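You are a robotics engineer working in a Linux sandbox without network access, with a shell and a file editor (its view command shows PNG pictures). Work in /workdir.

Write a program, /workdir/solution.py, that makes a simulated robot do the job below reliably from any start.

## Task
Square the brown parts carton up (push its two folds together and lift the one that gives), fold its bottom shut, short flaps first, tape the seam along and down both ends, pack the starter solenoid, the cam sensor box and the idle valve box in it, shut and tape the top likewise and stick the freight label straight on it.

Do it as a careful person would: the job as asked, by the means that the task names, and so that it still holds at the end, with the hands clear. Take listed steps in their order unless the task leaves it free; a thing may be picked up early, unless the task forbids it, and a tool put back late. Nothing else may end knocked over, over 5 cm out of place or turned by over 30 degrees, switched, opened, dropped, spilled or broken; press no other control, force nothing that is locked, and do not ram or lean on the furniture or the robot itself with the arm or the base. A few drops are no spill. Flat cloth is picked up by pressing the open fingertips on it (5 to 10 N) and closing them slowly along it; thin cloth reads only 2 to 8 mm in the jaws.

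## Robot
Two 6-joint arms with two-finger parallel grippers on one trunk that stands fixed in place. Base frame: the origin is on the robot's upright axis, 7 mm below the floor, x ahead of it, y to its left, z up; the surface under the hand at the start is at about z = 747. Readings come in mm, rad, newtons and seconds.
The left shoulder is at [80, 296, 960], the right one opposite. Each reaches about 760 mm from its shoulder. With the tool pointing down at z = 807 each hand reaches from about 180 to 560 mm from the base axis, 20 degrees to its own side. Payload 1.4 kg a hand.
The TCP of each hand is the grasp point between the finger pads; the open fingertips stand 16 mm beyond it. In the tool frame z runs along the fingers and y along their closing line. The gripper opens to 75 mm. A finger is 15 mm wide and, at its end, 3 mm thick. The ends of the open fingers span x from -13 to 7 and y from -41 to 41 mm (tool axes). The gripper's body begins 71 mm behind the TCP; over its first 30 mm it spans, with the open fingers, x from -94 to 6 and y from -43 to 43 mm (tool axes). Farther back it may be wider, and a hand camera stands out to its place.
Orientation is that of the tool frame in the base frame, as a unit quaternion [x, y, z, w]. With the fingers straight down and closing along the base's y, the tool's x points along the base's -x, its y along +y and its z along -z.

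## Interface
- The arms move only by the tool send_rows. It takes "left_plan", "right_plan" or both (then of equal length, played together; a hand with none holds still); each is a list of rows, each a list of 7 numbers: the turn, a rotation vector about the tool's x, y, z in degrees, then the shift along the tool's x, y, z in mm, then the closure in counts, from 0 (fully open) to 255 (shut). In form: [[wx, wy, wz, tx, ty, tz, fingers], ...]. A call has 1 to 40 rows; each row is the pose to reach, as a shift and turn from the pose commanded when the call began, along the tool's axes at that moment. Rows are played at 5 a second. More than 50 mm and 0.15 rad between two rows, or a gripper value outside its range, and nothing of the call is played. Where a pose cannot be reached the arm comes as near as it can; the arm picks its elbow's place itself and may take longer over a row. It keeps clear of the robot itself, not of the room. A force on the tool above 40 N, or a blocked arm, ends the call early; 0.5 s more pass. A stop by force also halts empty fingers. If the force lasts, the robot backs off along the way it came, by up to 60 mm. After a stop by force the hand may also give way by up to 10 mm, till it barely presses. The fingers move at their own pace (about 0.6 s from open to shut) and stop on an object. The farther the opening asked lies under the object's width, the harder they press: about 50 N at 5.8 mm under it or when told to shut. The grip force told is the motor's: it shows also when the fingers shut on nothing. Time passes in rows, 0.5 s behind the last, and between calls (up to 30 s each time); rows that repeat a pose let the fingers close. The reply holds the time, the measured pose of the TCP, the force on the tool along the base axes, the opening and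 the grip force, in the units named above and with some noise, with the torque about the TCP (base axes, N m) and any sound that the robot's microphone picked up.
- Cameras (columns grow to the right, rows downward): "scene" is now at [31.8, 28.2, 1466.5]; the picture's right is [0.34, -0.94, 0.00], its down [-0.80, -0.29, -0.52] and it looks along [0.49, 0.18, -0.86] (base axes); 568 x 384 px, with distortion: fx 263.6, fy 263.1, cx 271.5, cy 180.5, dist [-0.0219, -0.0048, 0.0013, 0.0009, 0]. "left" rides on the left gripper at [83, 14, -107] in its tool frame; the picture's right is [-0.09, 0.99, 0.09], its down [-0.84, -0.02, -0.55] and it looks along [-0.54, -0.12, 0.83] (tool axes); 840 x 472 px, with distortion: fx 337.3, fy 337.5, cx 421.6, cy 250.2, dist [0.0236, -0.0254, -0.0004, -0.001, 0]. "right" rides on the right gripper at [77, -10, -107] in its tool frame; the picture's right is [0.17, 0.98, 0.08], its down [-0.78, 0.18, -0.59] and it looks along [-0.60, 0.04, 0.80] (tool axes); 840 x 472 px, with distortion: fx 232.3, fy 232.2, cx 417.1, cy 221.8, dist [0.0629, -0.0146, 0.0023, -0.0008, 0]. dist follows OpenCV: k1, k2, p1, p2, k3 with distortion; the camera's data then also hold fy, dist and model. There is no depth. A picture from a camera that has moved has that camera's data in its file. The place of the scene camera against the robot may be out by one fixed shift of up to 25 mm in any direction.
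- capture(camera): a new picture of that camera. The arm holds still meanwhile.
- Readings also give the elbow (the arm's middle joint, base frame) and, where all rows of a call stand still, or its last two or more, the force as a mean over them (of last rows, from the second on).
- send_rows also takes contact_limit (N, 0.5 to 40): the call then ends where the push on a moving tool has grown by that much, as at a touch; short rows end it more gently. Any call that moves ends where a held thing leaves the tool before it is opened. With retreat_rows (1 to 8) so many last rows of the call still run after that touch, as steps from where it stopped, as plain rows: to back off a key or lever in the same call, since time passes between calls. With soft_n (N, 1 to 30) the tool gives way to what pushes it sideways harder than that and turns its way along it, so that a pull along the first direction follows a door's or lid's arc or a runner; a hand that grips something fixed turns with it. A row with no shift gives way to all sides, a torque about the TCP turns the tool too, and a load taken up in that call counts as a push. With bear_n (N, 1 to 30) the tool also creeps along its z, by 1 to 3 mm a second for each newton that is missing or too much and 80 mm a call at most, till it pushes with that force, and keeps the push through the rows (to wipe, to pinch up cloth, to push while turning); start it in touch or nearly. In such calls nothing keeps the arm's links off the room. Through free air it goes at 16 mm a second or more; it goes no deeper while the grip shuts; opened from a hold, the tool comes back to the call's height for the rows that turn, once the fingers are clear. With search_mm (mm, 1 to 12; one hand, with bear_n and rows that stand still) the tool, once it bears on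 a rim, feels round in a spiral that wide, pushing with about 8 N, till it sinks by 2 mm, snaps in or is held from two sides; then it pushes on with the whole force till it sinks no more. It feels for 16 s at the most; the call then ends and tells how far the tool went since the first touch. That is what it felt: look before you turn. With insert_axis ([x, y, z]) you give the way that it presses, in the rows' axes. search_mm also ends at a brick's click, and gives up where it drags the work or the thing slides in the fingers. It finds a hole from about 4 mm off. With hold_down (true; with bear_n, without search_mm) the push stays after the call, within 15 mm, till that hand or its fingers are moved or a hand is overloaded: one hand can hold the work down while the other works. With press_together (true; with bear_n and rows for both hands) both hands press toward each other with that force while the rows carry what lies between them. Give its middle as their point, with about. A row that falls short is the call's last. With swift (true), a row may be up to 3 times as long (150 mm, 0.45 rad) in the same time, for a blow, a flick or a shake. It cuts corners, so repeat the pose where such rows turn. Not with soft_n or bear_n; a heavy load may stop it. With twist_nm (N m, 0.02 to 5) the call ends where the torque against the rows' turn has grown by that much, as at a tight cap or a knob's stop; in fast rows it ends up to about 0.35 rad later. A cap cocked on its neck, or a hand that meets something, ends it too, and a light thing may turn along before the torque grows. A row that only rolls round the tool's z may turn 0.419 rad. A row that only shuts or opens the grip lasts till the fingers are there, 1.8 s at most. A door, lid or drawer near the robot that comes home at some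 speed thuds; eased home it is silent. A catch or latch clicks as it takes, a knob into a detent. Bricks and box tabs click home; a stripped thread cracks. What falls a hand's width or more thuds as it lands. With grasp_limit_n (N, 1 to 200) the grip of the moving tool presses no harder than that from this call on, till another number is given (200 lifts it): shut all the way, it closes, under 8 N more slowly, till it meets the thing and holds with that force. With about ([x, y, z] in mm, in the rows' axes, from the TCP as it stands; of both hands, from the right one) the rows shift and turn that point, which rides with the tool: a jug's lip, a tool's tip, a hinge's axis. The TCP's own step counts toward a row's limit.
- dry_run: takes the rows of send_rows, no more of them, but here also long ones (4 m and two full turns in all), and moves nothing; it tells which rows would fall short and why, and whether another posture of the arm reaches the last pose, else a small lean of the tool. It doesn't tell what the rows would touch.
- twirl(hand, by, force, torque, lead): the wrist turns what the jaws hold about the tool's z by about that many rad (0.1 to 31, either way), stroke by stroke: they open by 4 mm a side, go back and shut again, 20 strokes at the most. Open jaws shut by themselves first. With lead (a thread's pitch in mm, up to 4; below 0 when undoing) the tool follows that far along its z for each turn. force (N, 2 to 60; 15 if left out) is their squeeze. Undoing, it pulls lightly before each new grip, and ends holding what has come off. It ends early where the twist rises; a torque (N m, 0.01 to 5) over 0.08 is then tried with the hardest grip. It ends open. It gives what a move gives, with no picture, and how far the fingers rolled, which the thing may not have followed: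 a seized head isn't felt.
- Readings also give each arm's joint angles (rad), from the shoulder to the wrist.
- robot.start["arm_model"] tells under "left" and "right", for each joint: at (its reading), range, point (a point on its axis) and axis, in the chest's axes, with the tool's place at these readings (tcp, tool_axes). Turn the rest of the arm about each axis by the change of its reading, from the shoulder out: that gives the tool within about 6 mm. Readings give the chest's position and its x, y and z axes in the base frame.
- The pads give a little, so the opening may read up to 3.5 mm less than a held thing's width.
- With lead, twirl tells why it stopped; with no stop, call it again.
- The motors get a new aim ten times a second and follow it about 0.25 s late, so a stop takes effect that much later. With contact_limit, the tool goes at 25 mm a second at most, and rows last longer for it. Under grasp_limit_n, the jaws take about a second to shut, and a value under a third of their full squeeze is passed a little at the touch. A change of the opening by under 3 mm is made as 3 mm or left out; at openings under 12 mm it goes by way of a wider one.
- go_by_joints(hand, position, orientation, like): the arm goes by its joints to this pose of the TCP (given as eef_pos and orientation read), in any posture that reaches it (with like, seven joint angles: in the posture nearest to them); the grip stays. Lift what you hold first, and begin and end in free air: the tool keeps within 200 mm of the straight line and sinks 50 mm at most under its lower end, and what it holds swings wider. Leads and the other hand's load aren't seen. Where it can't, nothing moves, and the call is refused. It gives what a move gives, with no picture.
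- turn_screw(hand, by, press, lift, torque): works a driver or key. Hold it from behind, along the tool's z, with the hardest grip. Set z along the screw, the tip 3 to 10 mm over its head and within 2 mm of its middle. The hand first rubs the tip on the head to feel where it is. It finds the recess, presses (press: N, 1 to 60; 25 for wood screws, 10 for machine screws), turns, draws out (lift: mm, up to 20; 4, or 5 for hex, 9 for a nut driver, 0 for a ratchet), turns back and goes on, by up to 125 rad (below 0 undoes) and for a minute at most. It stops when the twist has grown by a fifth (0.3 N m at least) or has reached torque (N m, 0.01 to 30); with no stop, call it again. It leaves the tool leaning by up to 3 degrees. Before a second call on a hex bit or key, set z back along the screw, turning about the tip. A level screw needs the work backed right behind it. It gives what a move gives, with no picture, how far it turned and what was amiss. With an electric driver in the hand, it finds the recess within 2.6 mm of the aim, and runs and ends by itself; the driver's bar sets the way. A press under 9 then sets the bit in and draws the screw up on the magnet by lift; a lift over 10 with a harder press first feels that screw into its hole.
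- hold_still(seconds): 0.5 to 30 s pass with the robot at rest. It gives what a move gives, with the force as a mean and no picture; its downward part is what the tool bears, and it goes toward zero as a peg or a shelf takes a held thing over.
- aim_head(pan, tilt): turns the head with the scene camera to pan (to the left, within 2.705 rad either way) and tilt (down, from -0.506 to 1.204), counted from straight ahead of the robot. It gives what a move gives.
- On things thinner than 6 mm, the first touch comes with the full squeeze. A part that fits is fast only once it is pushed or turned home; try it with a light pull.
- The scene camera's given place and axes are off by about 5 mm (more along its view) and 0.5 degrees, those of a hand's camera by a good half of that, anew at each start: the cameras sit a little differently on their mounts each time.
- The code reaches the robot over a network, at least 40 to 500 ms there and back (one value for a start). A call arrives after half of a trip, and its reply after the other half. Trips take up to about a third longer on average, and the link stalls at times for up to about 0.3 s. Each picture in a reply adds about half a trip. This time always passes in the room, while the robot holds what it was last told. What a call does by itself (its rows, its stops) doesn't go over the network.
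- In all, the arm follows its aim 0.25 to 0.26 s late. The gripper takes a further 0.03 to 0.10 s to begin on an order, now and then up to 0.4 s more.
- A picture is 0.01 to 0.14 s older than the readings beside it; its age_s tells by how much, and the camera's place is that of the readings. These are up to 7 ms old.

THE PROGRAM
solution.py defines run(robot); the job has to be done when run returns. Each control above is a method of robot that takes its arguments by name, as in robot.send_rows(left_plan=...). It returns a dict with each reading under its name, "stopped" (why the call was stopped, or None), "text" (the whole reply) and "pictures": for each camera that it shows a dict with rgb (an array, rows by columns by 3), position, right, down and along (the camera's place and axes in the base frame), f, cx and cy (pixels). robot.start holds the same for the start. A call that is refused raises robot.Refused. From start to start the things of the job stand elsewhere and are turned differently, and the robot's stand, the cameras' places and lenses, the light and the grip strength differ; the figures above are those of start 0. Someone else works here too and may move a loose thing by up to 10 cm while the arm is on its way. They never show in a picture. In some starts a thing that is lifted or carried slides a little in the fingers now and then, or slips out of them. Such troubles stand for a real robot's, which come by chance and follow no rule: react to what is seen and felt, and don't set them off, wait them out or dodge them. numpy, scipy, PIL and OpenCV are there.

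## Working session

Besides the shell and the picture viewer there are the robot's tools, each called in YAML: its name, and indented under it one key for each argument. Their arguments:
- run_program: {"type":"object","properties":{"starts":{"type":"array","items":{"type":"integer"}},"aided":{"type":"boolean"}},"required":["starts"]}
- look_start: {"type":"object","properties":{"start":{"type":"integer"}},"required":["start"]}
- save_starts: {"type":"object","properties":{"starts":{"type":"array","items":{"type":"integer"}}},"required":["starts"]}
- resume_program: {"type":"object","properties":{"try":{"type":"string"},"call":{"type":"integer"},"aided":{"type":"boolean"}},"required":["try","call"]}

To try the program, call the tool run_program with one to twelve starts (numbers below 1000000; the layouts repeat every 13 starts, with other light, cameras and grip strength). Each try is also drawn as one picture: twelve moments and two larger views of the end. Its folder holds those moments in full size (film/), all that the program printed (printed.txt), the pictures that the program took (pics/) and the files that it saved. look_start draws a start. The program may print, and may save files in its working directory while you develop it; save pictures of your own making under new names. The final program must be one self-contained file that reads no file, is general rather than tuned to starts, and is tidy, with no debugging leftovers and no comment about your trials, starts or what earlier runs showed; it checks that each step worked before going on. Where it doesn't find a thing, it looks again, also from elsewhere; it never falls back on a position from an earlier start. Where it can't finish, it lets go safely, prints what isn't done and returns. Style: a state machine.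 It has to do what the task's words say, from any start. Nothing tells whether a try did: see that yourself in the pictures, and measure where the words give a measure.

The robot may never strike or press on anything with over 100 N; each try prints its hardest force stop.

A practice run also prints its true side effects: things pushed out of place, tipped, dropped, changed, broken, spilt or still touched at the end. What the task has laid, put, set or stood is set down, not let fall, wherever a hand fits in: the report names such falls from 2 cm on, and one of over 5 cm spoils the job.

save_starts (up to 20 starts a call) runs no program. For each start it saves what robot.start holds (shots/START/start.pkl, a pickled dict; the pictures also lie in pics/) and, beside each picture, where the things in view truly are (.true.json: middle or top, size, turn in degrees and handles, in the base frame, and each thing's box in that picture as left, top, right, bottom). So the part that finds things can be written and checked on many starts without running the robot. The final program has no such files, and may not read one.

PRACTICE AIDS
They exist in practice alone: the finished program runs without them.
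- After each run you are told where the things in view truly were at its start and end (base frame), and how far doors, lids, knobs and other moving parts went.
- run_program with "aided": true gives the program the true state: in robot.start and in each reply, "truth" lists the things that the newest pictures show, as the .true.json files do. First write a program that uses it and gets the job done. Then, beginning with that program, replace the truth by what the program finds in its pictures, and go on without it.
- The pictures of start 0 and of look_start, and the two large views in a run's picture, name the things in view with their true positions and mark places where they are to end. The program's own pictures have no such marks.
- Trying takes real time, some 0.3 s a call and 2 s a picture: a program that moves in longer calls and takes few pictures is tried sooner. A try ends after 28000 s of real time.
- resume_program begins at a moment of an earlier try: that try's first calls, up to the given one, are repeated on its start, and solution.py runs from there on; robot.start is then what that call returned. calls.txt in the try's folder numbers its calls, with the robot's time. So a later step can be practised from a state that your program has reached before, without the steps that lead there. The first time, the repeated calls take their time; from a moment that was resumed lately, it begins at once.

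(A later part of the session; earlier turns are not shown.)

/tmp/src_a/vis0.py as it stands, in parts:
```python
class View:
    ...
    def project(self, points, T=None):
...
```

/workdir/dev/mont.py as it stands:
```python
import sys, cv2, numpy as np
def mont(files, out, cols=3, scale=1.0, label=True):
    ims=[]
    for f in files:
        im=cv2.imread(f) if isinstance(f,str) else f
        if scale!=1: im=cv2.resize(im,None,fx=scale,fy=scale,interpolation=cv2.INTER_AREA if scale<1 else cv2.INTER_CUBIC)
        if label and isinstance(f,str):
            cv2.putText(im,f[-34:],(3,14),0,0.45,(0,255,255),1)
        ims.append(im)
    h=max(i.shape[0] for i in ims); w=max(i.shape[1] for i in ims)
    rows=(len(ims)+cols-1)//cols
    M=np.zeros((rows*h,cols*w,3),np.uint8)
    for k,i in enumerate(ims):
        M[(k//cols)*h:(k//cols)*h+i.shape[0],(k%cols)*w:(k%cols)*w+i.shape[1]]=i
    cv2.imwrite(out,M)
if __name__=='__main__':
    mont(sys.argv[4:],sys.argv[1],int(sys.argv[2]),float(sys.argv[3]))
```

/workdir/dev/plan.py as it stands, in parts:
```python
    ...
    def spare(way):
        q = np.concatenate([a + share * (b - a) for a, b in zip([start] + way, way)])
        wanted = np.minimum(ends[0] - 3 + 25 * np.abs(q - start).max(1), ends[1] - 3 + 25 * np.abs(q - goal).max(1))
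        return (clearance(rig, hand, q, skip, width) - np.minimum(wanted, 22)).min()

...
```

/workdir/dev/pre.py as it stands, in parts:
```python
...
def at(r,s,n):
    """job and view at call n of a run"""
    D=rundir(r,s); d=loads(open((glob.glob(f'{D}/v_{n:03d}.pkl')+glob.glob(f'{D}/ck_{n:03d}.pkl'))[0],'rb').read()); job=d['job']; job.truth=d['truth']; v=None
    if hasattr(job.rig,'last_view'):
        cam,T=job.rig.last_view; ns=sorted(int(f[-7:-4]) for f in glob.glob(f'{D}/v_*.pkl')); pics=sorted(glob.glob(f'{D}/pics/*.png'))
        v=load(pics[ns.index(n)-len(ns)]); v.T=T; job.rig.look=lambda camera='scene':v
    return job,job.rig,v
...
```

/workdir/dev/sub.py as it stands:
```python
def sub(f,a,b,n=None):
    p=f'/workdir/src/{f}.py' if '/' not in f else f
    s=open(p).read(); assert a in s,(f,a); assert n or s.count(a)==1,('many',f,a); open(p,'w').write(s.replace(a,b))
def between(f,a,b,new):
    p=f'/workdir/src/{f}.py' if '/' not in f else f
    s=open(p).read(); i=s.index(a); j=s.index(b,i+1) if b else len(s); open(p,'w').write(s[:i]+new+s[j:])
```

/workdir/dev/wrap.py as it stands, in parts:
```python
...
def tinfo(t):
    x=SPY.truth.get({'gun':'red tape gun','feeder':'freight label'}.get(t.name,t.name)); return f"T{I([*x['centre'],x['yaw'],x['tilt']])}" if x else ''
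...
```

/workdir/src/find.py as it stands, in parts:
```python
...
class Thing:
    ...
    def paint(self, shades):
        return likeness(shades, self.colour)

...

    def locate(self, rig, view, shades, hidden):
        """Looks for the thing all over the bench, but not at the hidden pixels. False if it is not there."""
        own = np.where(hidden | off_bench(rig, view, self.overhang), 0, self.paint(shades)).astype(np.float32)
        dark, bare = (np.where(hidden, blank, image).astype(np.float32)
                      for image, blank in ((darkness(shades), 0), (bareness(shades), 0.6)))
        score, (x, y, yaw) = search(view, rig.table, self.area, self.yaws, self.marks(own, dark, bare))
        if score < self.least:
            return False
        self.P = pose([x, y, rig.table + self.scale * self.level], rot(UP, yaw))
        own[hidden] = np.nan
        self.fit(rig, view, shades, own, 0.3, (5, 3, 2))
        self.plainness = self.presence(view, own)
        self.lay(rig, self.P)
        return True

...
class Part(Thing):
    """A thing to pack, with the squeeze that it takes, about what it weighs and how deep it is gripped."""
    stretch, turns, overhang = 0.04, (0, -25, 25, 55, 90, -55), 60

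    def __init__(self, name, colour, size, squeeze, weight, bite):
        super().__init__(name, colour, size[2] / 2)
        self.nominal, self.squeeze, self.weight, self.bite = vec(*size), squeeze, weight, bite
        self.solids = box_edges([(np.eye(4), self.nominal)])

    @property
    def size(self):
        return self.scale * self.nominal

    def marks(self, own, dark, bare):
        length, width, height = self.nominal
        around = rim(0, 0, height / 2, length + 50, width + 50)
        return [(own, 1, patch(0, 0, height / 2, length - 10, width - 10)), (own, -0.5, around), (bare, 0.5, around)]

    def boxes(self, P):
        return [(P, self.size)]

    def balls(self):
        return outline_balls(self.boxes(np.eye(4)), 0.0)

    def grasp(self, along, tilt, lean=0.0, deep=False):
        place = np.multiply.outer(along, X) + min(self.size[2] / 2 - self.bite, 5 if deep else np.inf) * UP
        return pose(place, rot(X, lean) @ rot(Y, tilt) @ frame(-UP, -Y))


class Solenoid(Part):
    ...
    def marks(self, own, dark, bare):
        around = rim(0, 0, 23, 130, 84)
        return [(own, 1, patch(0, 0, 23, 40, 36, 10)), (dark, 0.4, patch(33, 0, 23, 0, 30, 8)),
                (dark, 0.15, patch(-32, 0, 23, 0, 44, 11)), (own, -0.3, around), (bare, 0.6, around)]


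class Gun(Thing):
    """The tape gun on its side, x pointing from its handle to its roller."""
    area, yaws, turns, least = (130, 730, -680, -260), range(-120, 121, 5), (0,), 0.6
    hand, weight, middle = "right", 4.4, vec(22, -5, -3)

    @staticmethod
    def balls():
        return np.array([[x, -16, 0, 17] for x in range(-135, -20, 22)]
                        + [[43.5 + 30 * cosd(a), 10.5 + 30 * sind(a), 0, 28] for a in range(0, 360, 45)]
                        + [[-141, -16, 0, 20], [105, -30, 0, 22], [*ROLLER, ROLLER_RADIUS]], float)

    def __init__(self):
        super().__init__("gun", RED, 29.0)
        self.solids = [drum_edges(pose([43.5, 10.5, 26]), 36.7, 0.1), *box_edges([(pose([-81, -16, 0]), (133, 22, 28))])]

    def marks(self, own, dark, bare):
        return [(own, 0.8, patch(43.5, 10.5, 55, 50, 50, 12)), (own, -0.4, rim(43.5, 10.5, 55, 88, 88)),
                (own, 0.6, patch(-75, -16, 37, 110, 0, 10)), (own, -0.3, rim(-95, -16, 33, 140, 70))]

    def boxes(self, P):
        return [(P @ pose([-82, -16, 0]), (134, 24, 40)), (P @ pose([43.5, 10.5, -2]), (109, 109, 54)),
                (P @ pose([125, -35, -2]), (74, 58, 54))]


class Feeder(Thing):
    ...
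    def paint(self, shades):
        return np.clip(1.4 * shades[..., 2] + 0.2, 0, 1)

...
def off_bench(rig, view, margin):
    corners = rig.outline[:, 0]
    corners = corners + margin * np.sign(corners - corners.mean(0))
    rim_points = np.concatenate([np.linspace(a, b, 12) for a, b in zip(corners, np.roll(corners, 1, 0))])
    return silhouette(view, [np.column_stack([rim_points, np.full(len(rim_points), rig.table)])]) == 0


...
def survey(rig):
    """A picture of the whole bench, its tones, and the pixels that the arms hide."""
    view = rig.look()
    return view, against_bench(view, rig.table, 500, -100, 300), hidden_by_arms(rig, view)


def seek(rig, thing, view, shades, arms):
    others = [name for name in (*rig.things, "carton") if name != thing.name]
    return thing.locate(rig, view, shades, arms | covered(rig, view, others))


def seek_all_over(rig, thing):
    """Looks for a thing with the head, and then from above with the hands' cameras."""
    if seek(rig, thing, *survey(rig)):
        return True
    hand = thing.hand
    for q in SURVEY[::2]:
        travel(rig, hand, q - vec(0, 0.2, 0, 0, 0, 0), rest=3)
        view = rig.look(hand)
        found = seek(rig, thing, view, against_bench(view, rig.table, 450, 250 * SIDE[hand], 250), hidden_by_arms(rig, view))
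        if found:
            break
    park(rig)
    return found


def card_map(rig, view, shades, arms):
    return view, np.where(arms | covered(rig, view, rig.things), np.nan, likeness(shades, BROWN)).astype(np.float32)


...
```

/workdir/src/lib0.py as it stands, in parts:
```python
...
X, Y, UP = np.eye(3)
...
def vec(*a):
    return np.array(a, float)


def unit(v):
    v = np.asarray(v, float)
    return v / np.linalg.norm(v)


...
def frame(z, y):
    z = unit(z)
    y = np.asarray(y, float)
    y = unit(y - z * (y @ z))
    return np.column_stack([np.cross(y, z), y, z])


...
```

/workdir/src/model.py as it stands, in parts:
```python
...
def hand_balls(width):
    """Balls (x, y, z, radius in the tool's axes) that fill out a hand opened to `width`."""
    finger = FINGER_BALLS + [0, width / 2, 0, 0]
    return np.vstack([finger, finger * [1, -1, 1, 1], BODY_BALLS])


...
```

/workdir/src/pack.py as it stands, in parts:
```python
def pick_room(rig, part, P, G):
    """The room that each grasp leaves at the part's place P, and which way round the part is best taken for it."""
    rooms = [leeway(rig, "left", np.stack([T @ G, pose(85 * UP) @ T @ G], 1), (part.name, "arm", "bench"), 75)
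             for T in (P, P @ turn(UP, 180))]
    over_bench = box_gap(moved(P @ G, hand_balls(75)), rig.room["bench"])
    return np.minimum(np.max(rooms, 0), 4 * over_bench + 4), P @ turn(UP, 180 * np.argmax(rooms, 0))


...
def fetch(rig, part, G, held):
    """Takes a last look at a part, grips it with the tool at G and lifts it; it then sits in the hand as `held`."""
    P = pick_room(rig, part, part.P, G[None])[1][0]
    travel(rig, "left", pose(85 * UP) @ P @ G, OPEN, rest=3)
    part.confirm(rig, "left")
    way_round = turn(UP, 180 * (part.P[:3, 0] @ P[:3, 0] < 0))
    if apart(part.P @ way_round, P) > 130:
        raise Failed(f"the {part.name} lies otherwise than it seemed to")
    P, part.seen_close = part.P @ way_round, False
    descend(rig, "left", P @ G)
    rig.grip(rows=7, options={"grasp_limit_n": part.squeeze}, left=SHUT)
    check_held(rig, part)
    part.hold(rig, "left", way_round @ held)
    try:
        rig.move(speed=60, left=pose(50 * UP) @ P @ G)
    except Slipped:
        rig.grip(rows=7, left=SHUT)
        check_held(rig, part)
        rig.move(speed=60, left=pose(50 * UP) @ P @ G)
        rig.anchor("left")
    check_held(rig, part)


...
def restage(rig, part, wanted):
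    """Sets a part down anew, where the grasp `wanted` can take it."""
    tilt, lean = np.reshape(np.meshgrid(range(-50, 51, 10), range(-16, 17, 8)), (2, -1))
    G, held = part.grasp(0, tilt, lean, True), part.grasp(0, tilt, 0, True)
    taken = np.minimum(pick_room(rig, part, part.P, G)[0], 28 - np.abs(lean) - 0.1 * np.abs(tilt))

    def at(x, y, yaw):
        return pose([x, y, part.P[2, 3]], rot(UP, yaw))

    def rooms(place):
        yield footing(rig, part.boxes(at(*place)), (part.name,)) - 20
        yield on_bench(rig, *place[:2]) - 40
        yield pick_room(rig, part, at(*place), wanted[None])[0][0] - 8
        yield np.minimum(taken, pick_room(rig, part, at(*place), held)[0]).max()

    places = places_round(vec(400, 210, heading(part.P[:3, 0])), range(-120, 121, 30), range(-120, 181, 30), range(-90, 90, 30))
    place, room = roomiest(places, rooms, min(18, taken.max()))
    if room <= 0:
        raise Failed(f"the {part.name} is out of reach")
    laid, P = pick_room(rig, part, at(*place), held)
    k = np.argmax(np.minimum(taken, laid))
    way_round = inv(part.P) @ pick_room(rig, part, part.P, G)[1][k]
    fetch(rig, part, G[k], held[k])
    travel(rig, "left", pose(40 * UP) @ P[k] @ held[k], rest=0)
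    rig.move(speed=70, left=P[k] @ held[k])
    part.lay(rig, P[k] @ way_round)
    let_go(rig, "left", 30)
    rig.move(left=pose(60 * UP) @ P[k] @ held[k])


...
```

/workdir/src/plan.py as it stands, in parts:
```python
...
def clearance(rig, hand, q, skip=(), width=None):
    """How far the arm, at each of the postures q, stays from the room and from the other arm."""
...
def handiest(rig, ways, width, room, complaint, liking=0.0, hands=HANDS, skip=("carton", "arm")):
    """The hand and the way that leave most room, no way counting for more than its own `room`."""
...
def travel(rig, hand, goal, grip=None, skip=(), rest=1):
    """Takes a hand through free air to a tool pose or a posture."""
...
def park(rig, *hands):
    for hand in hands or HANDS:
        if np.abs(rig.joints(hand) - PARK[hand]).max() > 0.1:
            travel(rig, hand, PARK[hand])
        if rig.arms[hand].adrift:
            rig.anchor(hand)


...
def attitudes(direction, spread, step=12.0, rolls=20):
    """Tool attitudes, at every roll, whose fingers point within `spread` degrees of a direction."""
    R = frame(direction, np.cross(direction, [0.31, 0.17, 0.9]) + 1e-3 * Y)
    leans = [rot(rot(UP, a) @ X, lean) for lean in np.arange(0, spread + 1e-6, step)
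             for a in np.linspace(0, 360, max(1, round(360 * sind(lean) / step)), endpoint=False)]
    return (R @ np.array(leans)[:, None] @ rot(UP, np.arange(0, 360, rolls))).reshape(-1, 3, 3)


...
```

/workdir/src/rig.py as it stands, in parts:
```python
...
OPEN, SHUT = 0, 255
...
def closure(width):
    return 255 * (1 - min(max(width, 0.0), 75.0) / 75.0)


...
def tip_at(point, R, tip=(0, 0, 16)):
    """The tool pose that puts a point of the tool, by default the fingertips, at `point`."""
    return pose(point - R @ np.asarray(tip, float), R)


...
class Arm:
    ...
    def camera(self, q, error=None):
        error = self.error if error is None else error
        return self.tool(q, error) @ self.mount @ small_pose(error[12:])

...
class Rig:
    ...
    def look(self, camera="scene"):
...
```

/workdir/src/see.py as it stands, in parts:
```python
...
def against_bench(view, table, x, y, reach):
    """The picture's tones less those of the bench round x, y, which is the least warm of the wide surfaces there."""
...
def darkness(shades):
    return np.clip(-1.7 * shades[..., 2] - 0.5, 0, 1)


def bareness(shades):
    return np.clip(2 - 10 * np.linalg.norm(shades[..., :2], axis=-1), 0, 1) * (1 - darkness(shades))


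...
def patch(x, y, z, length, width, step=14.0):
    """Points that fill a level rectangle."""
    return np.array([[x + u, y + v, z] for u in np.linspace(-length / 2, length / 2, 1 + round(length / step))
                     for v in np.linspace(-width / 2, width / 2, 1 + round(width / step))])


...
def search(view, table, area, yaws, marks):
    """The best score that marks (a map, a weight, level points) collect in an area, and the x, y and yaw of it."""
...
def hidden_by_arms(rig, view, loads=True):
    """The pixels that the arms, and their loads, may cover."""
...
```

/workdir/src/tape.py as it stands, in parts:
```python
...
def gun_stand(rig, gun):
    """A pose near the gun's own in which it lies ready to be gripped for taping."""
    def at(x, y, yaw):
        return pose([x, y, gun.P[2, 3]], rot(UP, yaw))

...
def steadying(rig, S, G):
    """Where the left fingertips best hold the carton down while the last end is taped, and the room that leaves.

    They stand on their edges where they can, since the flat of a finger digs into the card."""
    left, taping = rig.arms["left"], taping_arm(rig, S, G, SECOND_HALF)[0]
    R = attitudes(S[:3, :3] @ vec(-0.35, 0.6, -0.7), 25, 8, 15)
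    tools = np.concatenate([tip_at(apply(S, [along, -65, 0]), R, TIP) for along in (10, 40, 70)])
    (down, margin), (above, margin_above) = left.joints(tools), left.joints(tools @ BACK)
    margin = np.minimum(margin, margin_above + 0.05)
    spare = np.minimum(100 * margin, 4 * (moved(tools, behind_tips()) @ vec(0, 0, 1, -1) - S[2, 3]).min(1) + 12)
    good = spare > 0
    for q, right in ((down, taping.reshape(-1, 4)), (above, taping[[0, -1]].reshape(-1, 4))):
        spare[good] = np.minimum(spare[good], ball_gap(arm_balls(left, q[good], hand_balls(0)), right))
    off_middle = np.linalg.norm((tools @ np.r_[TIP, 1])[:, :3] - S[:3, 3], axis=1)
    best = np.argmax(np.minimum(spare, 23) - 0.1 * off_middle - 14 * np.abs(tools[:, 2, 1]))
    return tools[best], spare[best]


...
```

View /tmp/m.jpg

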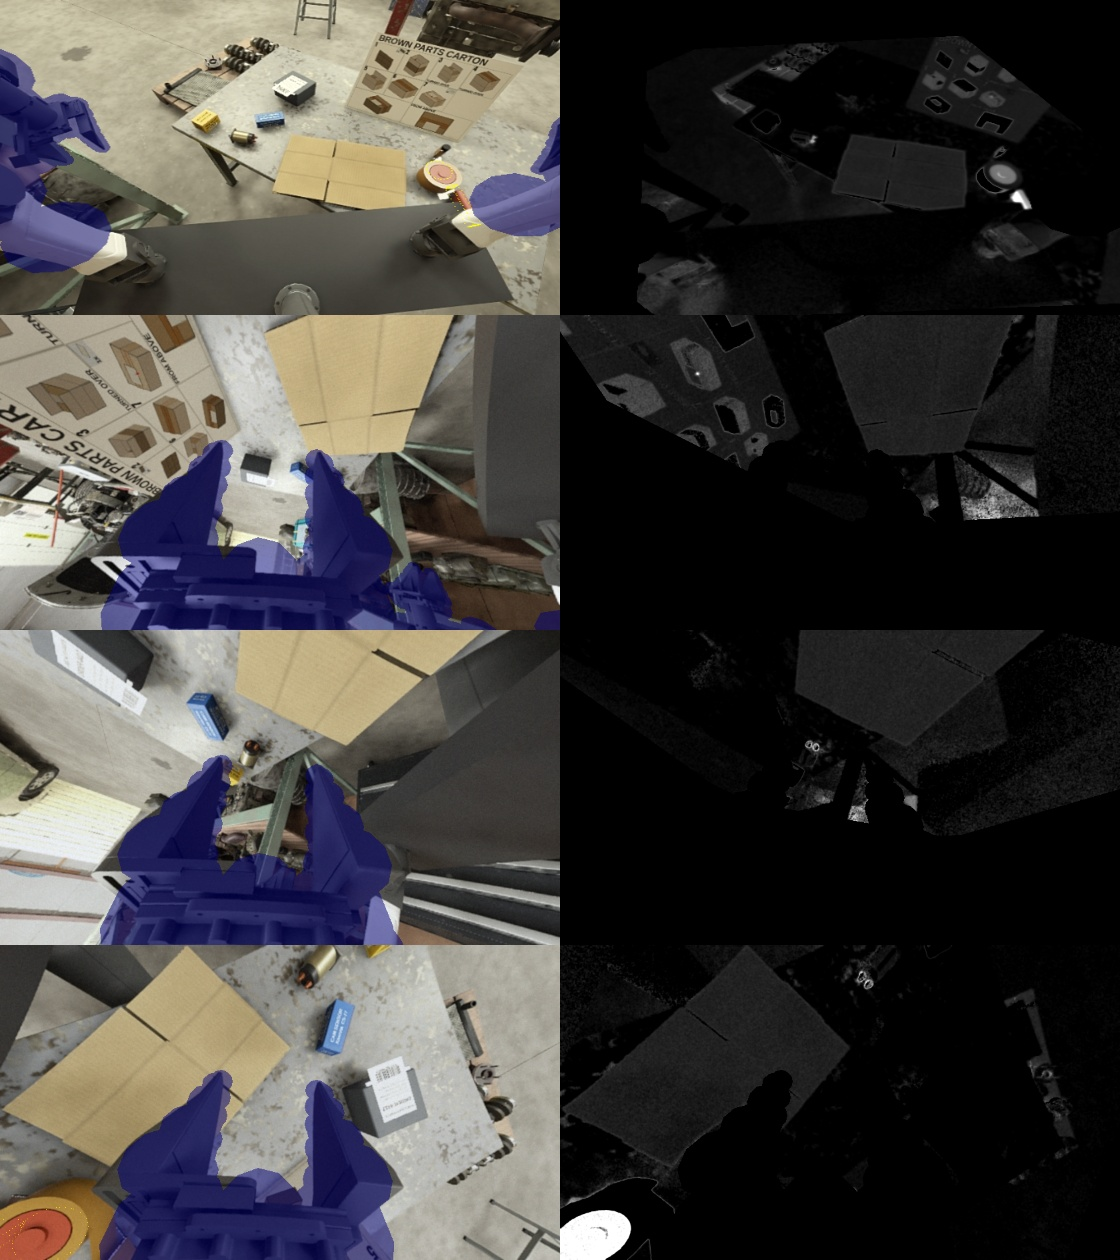

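```bash
cd /workdir; rm /tmp/m.jpg; cat > /tmp/e.py <<'E'
exec(open('/workdir/dev/sub.py').read())
between('find','def seek_all_over','def card_map','''def look_down_on(rig, hand, x, y):
    """Like `survey`, but of one part of the bench and by a hand's camera."""
    mount = rig.arms[hand].mount
    sight, aims = mount[:3, :3] @ unit((0, -0.36, 1)), attitudes(-UP, 61, 12, 20)
    tools = tip_at(vec(x, y, rig.table), aims @ frame(sight, Y).T, mount[:3, 3] + 400 * sight)
    _, (T,) = handiest(rig, tools[:, None], 75, np.minimum(tools[:, 2, 3] - rig.table - 110, 25),
                       "a part of the bench cannot be looked at", -60 * aims[:, 2, 2], (hand,), ())
    travel(rig, hand, T, OPEN, rest=3)
    view = rig.look(hand)
    return view, against_bench(view, rig.table, x, y, 200), hidden_by_arms(rig, view)


def seek_all_over(rig, thing):
    """Looks for a thing with the head, and then spot by spot with a hand's camera, the likeliest spot first."""
    sight = survey(rig)
    found = seek(rig, thing, *sight)
    likeliest = thing.guess(rig, *sight)[1][:2]
    near, far, right, left = thing.area
    spots = patch((near + far) / 2, (right + left) / 2, 0, far - near - 200, left - right - 200, 200)[:, :2]
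    for spot in sorted([likeliest, *spots], key=lambda spot: np.linalg.norm(spot - likeliest)):
        with suppress(Failed):
            found = found or (seek(rig, thing, *look_down_on(rig, thing.hand, *spot))
                              and seek(rig, thing, *look_down_on(rig, thing.hand, *thing.P[:2, 3])))
    park(rig)
    return found


''')
between('find','    def locate(self','        if score < self.least','''    def guess(self, rig, view, shades, hidden):
        """The score of the likeliest place on the bench, its x, y and yaw, and the map of the thing's colour."""
        own = np.where(hidden | off_bench(rig, view, self.overhang), 0, self.paint(shades)).astype(np.float32)
        dark, bare = (np.where(hidden, blank, image).astype(np.float32)
                      for image, blank in ((darkness(shades), 0), (bareness(shades), 0.6)))
        return *search(view, rig.table, self.area, self.yaws, self.marks(own, dark, bare)), own

    def locate(self, rig, view, shades, hidden):
        """Looks for the thing all over the bench, but not at the hidden pixels. False if it is not there."""
        score, (x, y, yaw), own = self.guess(rig, view, shades, hidden)
''')
E
python3 /tmp/e.py; cat > /tmp/x.py <<'E'
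def main(job):
    rig=job.rig; rig.reading=SPY.start
    for x,y in XY: look_down_on(rig,'right',x,y); print(SPY.n,tinfo(job.gun))
E
echo 'XY=[(760,-540),(700,-500)]' > /tmp/y.py; ./mk runs/084_start44/v_231.pkl /tmp/x.py /tmp/y.py
```

```text
(no output)
```

resume_program:
  try: "084_start44"
  call: 231
  aided: true

```text
start 44: the program ran to its end; ended at 629 s after 4 calls; force stops 1, the hardest at 85 N; side effects: none; picture: runs/091_start44/film.png
truly, at the start (base frame, mm): brown parts carton middle [499.0, -122.0, 735.0], turned -95.0 degrees; starter solenoid middle [384.0, 223.0, 757.0], turned 78.0 degrees; brown parts carton inside top [454.0, -119.0, 816.0], turned -95.0 degrees; cam sensor box middle [529.0, 245.0, 752.0], turned 124.0 degrees; idle valve box middle [516.0, 104.0, 756.0], turned 44.0 degrees; freight label middle [635.0, 148.0, 808.0], turned -95.0 degrees; brown parts carton front bottom flap middle [407.0, -115.0, 735.0], turned to 0.0 degrees (shut 90.0, open 0.0); brown parts carton left bottom flap middle [414.0, -80.0, 741.0], turned to 0.0 degrees (shut 90.0, open 0.0); brown parts carton back bottom flap middle [395.0, -274.0, 744.0], turned to 0.0 degrees (shut 90.0, open 0.0); brown parts carton left wall middle [501.0, -87.0, 741.0], turned to 2.0 degrees (shut 90.0, open 0.0); brown parts carton back wall middle [486.0, -281.0, 744.0], turned to 178.0 degrees (shut 90.0, open 0.0); brown parts carton left top flap middle [588.0, -94.0, 741.0], turned to 0.0 degrees (shut 90.0, open 0.0); brown parts carton front top flap middle [590.0, -129.0, 735.0], turned to 0.0 degrees (shut 90.0, open 0.0); brown parts carton back top flap middle [577.0, -289.0, 744.0], turned to 0.0 degrees (shut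 90.0, open 0.0)
truly, at the end (base frame, mm): brown parts carton middle [564.0, -39.0, 864.0], turned 144.0 degrees; starter solenoid middle [384.0, 223.0, 757.0], turned 78.0 degrees; brown parts carton inside top [516.0, -105.0, 909.0], turned 144.0 degrees; cam sensor box middle [529.0, 246.0, 752.0], turned 124.0 degrees; idle valve box middle [507.0, 167.0, 756.0], turned 4.0 degrees; freight label middle [635.0, 148.0, 808.0], turned -95.0 degrees; red tape gun middle [768.0, -539.0, 760.0], turned 81.0 degrees; brown parts carton left wall middle [608.0, -172.0, 864.0], turned to 87.6 degrees (shut 90.0, open 0.0); brown parts carton left bottom flap middle [576.0, -146.0, 912.0], turned to 89.4 degrees (shut 90.0, open 0.0); brown parts carton back bottom flap middle [480.0, -144.0, 944.0], turned to 45.5 degrees (shut 90.0, open 0.0); brown parts carton back wall middle [462.0, -167.0, 864.0], turned to 92.4 degrees (shut 90.0, open 0.0); brown parts carton left top flap middle [607.0, -171.0, 777.0], turned to 1.1 degrees (shut 90.0, open 0.0); brown parts carton back top flap middle [463.0, -167.0, 773.0], turned to 0.4 degrees (shut 90.0, open 0.0); brown parts carton front bottom flap middle [546.0, -63.0, 943.0], turned to 46.9 degrees (shut 90.0, open 0.0); leaflet middle [896.0, -225.0, 866.0], turned -88.0 degrees; brown parts carton right bottom flap middle [451.0, -59.0, 912.0], turned to 89.3 degrees (shut 90.0, open 0.0)
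truly, parts that move: brown parts carton front bottom flap turns from 90 (shut) to 0 (open) degrees: 0 at the start, -0.2 to 86.8 on the way, 46.9 at the end; brown parts carton left bottom flap turns from 90 (shut) to 0 (open) degrees: 0 at the start, -5.8 to 156 on the way, 89.4 at the end; brown parts carton back bottom flap turns from 90 (shut) to 0 (open) degrees: 0 at the start, -2.3 to 89.8 on the way, 45.5 at the end; brown parts carton left wall turns from 90 (shut) to 0 (open) degrees: 2 at the start, 2 to 135 on the way, 87.6 at the end; brown parts carton back wall turns from 90 (shut) to 0 (open) degrees: 178 at the start, 45 to 178 on the way, 92.4 at the end; brown parts carton left top flap turns from 90 (shut) to 0 (open) degrees: 0 at the start, 0 to 4.8 on the way, 1.1 at the end; brown parts carton front top flap turns from 90 (shut) to 0 (open) degrees: 0 at the start, 0 to 3.7 on the way, 0.9 at the end; brown parts carton back top flap turns from 90 (shut) to 0 (open) degrees: 0 at the start, -1.9 to 1.6 on the way, 0.4 at the end
233 T[767 -538 760 81 175]
235 T[766 -538 760 81 175]
```

```bash
cd /workdir; echo 'XY=[(710,-310),(650,-350)]' > /tmp/y.py; ./mk runs/083_start6/v_192.pkl /tmp/x.py /tmp/y.py
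```

```text
(no output)
```

resume_program:
  try: "083_start6"
  call: 192
  aided: true

```text
start 6: the program ran to its end; ended at 443 s after 4 calls; force stops 0; side effects: none; picture: runs/092_start6/film.png
truly, at the start (base frame, mm): starter solenoid middle [554.0, 126.0, 767.0], turned 176.0 degrees; brown parts carton inside top [459.0, -88.0, 828.0], turned -112.0 degrees; cam sensor box middle [575.0, 363.0, 765.0], turned -165.0 degrees; idle valve box middle [439.0, 149.0, 770.0], turned -160.0 degrees; freight label middle [680.0, 131.0, 819.0], turned -93.0 degrees; brown parts carton back bottom flap middle [356.0, -220.0, 755.0], turned to 0.0 degrees (shut 90.0, open 0.0); brown parts carton right bottom flap middle [347.0, -254.0, 749.0], turned to -0.0 degrees (shut 90.0, open 0.0); brown parts carton front bottom flap middle [415.0, -71.0, 746.0], turned to 0.0 degrees (shut 90.0, open 0.0); brown parts carton left bottom flap middle [432.0, -40.0, 753.0], turned to 0.0 degrees (shut 90.0, open 0.0); brown parts carton back wall middle [441.0, -253.0, 755.0], turned to 178.0 degrees (shut 90.0, open 0.0); brown parts carton left wall middle [513.0, -72.0, 753.0], turned to 2.0 degrees (shut 90.0, open 0.0); brown parts carton back top flap middle [526.0, -287.0, 755.0], turned to 0.0 degrees (shut 90.0, open 0.0); brown parts carton front top flap middle [585.0, -139.0, 746.0], turned to 0.0 degrees (shut 90.0, open 0.0); brown parts carton left top flap middle [594.0, -104.0, 753.0], turned to 0.0 degrees (shut 90.0, open 0.0)
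truly, at the end (base frame, mm): brown parts carton middle [551.0, -64.0, 876.0], turned 145.0 degrees; starter solenoid middle [554.0, 126.0, 767.0], turned 176.0 degrees; brown parts carton inside top [504.0, -131.0, 920.0], turned 145.0 degrees; cam sensor box middle [575.0, 363.0, 765.0], turned -165.0 degrees; idle valve box middle [439.0, 149.0, 770.0], turned -160.0 degrees; freight label middle [680.0, 131.0, 819.0], turned -93.0 degrees; brown parts carton left bottom flap middle [566.0, -175.0, 925.0], turned to 86.2 degrees (shut 90.0, open 0.0); brown parts carton left wall middle [599.0, -199.0, 876.0], turned to 89.7 degrees (shut 90.0, open 0.0); brown parts carton back bottom flap middle [471.0, -178.0, 959.0], turned to 37.4 degrees (shut 90.0, open 0.0); brown parts carton back wall middle [457.0, -198.0, 876.0], turned to 90.3 degrees (shut 90.0, open 0.0); red tape gun middle [711.0, -308.0, 794.0], turned 176.0 degrees; brown parts carton front bottom flap middle [537.0, -85.0, 958.0], turned to 37.9 degrees (shut 90.0, open 0.0); brown parts carton left top flap middle [599.0, -199.0, 788.0], turned to 0.0 degrees (shut 90.0, open 0.0); brown parts carton right bottom flap middle [442.0, -87.0, 923.0], turned to 88.5 degrees (shut 90.0, open 0.0); brown parts carton back top flap middle [457.0, -197.0, 784.0], turned to 1.2 degrees (shut 90.0, open 0.0); brown parts carton right wall middle [408.0, -64.0, 876.0], turned to 89.7 degrees (shut 90.0, open 0.0)
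truly, parts that move: brown parts carton back bottom flap turns from 90 (shut) to 0 (open) degrees: 0 at the start, -2.2 to 70 on the way, 37.4 at the end; brown parts carton right bottom flap turns from 90 (shut) to 0 (open) degrees: -0 at the start, -0 to 156.5 on the way, 88.5 at the end; brown parts carton front bottom flap turns from 90 (shut) to 0 (open) degrees: 0 at the start, 0 to 70.9 on the way, 37.9 at the end; brown parts carton left bottom flap turns from 90 (shut) to 0 (open) degrees: 0 at the start, -5.6 to 154.9 on the way, 86.2 at the end; brown parts carton back wall turns from 90 (shut) to 0 (open) degrees: 178 at the start, 45 to 178 on the way, 90.3 at the end; brown parts carton left wall turns from 90 (shut) to 0 (open) degrees: 2 at the start, 2 to 135 on the way, 89.7 at the end; brown parts carton back top flap turns from 90 (shut) to 0 (open) degrees: 0 at the start, 0 to 14.2 on the way, 1.2 at the end; brown parts carton front top flap turns from 90 (shut) to 0 (open) degrees: 0 at the start, -0.3 to 1.9 on the way, -0.3 at the end
194 T[711 -308 794 176 90]
196 T[711 -308 794 176 90]
```

```bash
cd /workdir; grep -n '!!' runs/084_start44/log.txt | cut -c1-230 | head -5; cat > /tmp/t.py <<'E'
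exec(open('/workdir/dev/pre.py').read())
ims=[]
for r,s,n,c in ((83,6,192,(711,-308)),(92,6,194,(711,-308)),(92,6,196,(711,-308)),(84,44,231,(770,-537)),(91,44,233,(770,-537)),(91,44,235,(770,-537))):
    job,rig,view=at(r,s,n); p=vec(*c,rig.table+30); k=int(200*view.K[0,0]/np.linalg.norm(p-view.T[:3,3]))
    u,v=view.project(p).astype(int); im=cv2.copyMakeBorder(view.rgb[...,::-1],k,k,k,k,0)[v:v+2*k,u:u+2*k]
    ims.append(cv2.resize(im,(380,380),interpolation=cv2.INTER_CUBIC))
cv2.imwrite('/tmp/m.jpg',np.vstack([np.hstack(ims[:3]),np.hstack(ims[3:])]))
E
python3 /tmp/t.py | cut -c1-600
```

```text
19:!! 71 a move ended early, stopped in row 22 (right hand): the force on the tool passed its limit at 85 N (the readin @ square_up<square<step<run
24:!! 81 the carton is no longer where it was @ reach_for_carton<drag<settle<square
41:!! 141 a move ended early, stopped in row 3 (left hand): the held thing left the tool @ tuck<fold_bottom_short<step<run
64:!! 227 a move ended early, stopped in row 11 (right hand): the held thing left the tool @ travel<reach_for_carton<shut_flaps<tape
72:!! 232 the tape gun is out of reach @ move_gun<tape<tape_bottom<step
```

View /tmp/m.jpg

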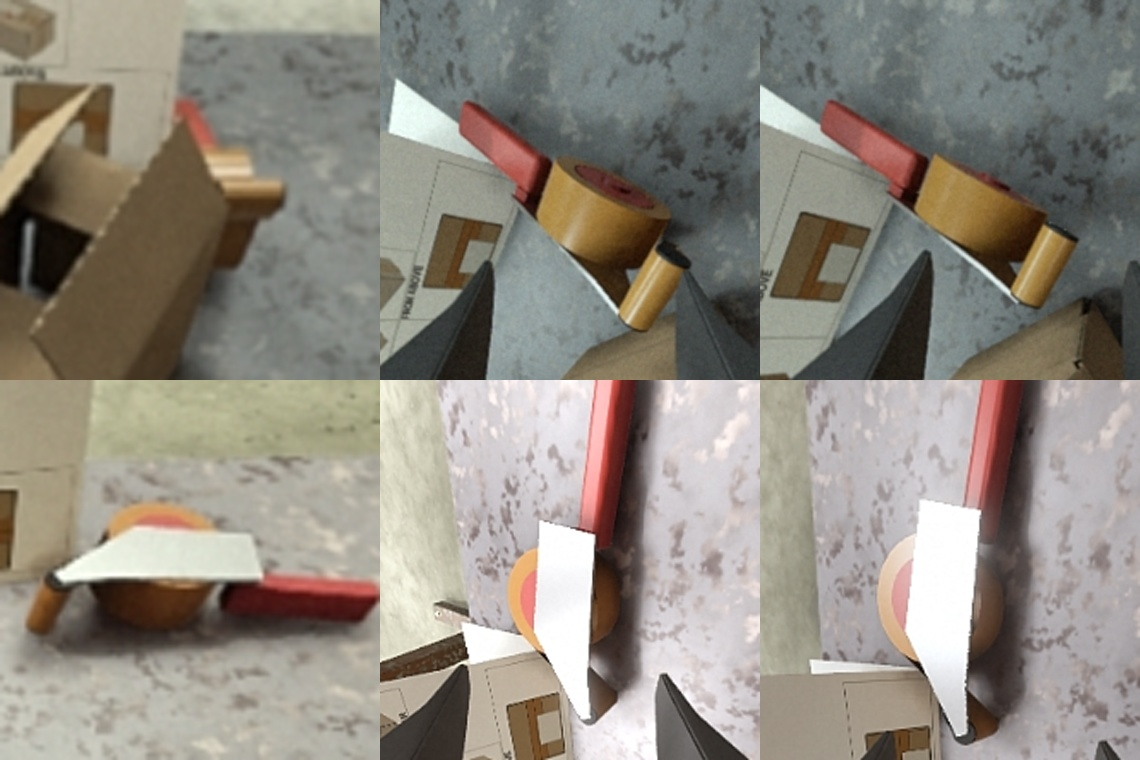

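```bash
cd /workdir; sed -i 's/(130, 730, -680, -260), range(-120, 121, 5), (0,), 0.6/(130, 850, -720, -160), range(0, 360, 6), (0,), 0.75/' src/find.py; (timeout 500 python3 dev/dry.py 1 7 | tail -12) & (timeout 500 python3 dev/dry.py 5 3 | tail -12); wait; ./mk TRIES=3 UNTIL=done
```

```text
Trouble in packing the parts: the cam sensor box is out of reach.
Not done: packing the parts, folding the short top flaps, folding the long top flaps, taping the top, sticking the label on, putting the tape gun back.
1 pack 176 493.8 s
## near idle valve box left 0 send_rows<f<travel<park<square_up
!! 175 the cam sensor box is out of reach @ restage<pack<step<run
The carton is packed, taped and labelled.
7 done 332 957.4 s
## near feeder left -9 send_rows<f<lay_label<stick_label<step
The carton is packed, taped and labelled.
5 done 332 961.2 s
## arms 18 send_rows<f<down_the_near_end<tape<tape
## near feeder left -11 send_rows<f<down_the_near_end<tape<tape
## near feeder left -9 send_rows<f<lay_label<stick_label<step
The carton is packed, taped and labelled.
3 done 323 939.0 s
## near feeder left -9 send_rows<f<lay_label<stick_label<step
```

```bash
cd /workdir; cat > /tmp/e.py <<'E'
exec(open('/workdir/dev/sub.py').read())
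sub('find','''    def grasp(self, along, tilt, lean=0.0, deep=False):
        place = np.multiply.outer(along, X) + min(self.size[2] / 2 - self.bite, 5 if deep else np.inf) * UP
''','''    def grasp(self, along, tilt, lean=0.0, deeper=0.0):
        place = np.multiply.outer(along, X) + np.multiply.outer((self.size[2] / 2 - self.bite) * (1 - deeper), UP)
''')
sub('find','''    def marks(self, own, dark, bare):
        length, width, height''','''    @property
    def gape(self):
        return min(self.size[1] + 24, 75)

    def marks(self, own, dark, bare):
        length, width, height''')
sub('pack','"bench"), 75)','"bench"), part.gape)')
sub('pack','hand_balls(75)','hand_balls(part.gape)')
sub('pack','@ P @ G, OPEN, rest=3)','@ P @ G, closure(part.gape), rest=3)')
between('pack','    tilt, lean = np.reshape','    def at(x, y, yaw)','''    along, tilt, lean, deeper = np.reshape(np.meshgrid(vec(-24, 0, 24) / part.weight, range(-50, 51, 10), range(-16, 17, 8), (0, 0.6)),
                                           (4, -1))
    G, held = part.grasp(along, tilt, lean, deeper), part.grasp(along, tilt, 0, deeper)
    sure = 24 - np.abs(lean) - 0.1 * np.abs(tilt) - 0.2 * np.abs(along) + 8 * deeper
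    taken = np.minimum(pick_room(rig, part, part.P, G)[0] + 0.2 * sure - 3, sure)
    keep = np.argsort(-taken)[:50]
    G, held, taken = G[keep], held[keep], taken[keep]

''')
sub('tape','''    good = spare > 0
    for q, right''','''    good = spare > 0
    spare[good] = np.minimum(spare[good], clearance(rig, "left", down[good], ("carton", "gun", "arm"), 0) + 12)
    for q, right''')
E
python3 /tmp/e.py; (timeout 500 python3 dev/dry.py 1 4 9| tail -12; grep place /tmp/dry1/log.txt ) & (timeout 500 python3 dev/dry.py 5 11 12| tail -12); wait; ./mk TRIES=3 UNTIL=done
```

```text
5 done 332 961.0 s
## arms 18 send_rows<f<down_the_near_end<tape<tape
## near feeder left -11 send_rows<f<down_the_near_end<tape<tape
## near feeder left -9 send_rows<f<lay_label<stick_label<step
The carton is packed, taped and labelled.
11 done 340 971.4 s
## near leaflet right 0 send_rows<f<up_the_far_end<tape<tape
## arms 18 send_rows<f<down_the_near_end<tape<tape
## near feeder left -9 send_rows<f<lay_label<stick_label<step
The carton is packed, taped and labelled.
12 done 342 972.6 s
## near feeder left -9 send_rows<f<lay_label<stick_label<step
The carton is packed, taped and labelled.
1 done 341 980.4 s
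## near idle valve box left 0 send_rows<f<travel<park<square_up
## near feeder left -10 send_rows<f<lay_label<stick_label<step
The carton is packed, taped and labelled.
4 done 341 971.4 s
## near feeder left -10 send_rows<f<lay_label<stick_label<step
The carton is packed, taped and labelled.
9 done 341 974.0 s
## near feeder left -8 send_rows<f<down_the_near_end<tape<tape
## near feeder left -9 send_rows<f<lay_label<stick_label<step
0  place gun_stand [340 -570 24] 1
8  place settle [397 -247 -104] 19
82  place settle [480 -105 144] 17
151  place settle [395 -115 175] 17
175  place restage [370 210 -114] 5
194  place restage [400 150 -138] 18
213  place settle [485 -165 -85] 15
258  place settle [520 -145 -40] 16
```

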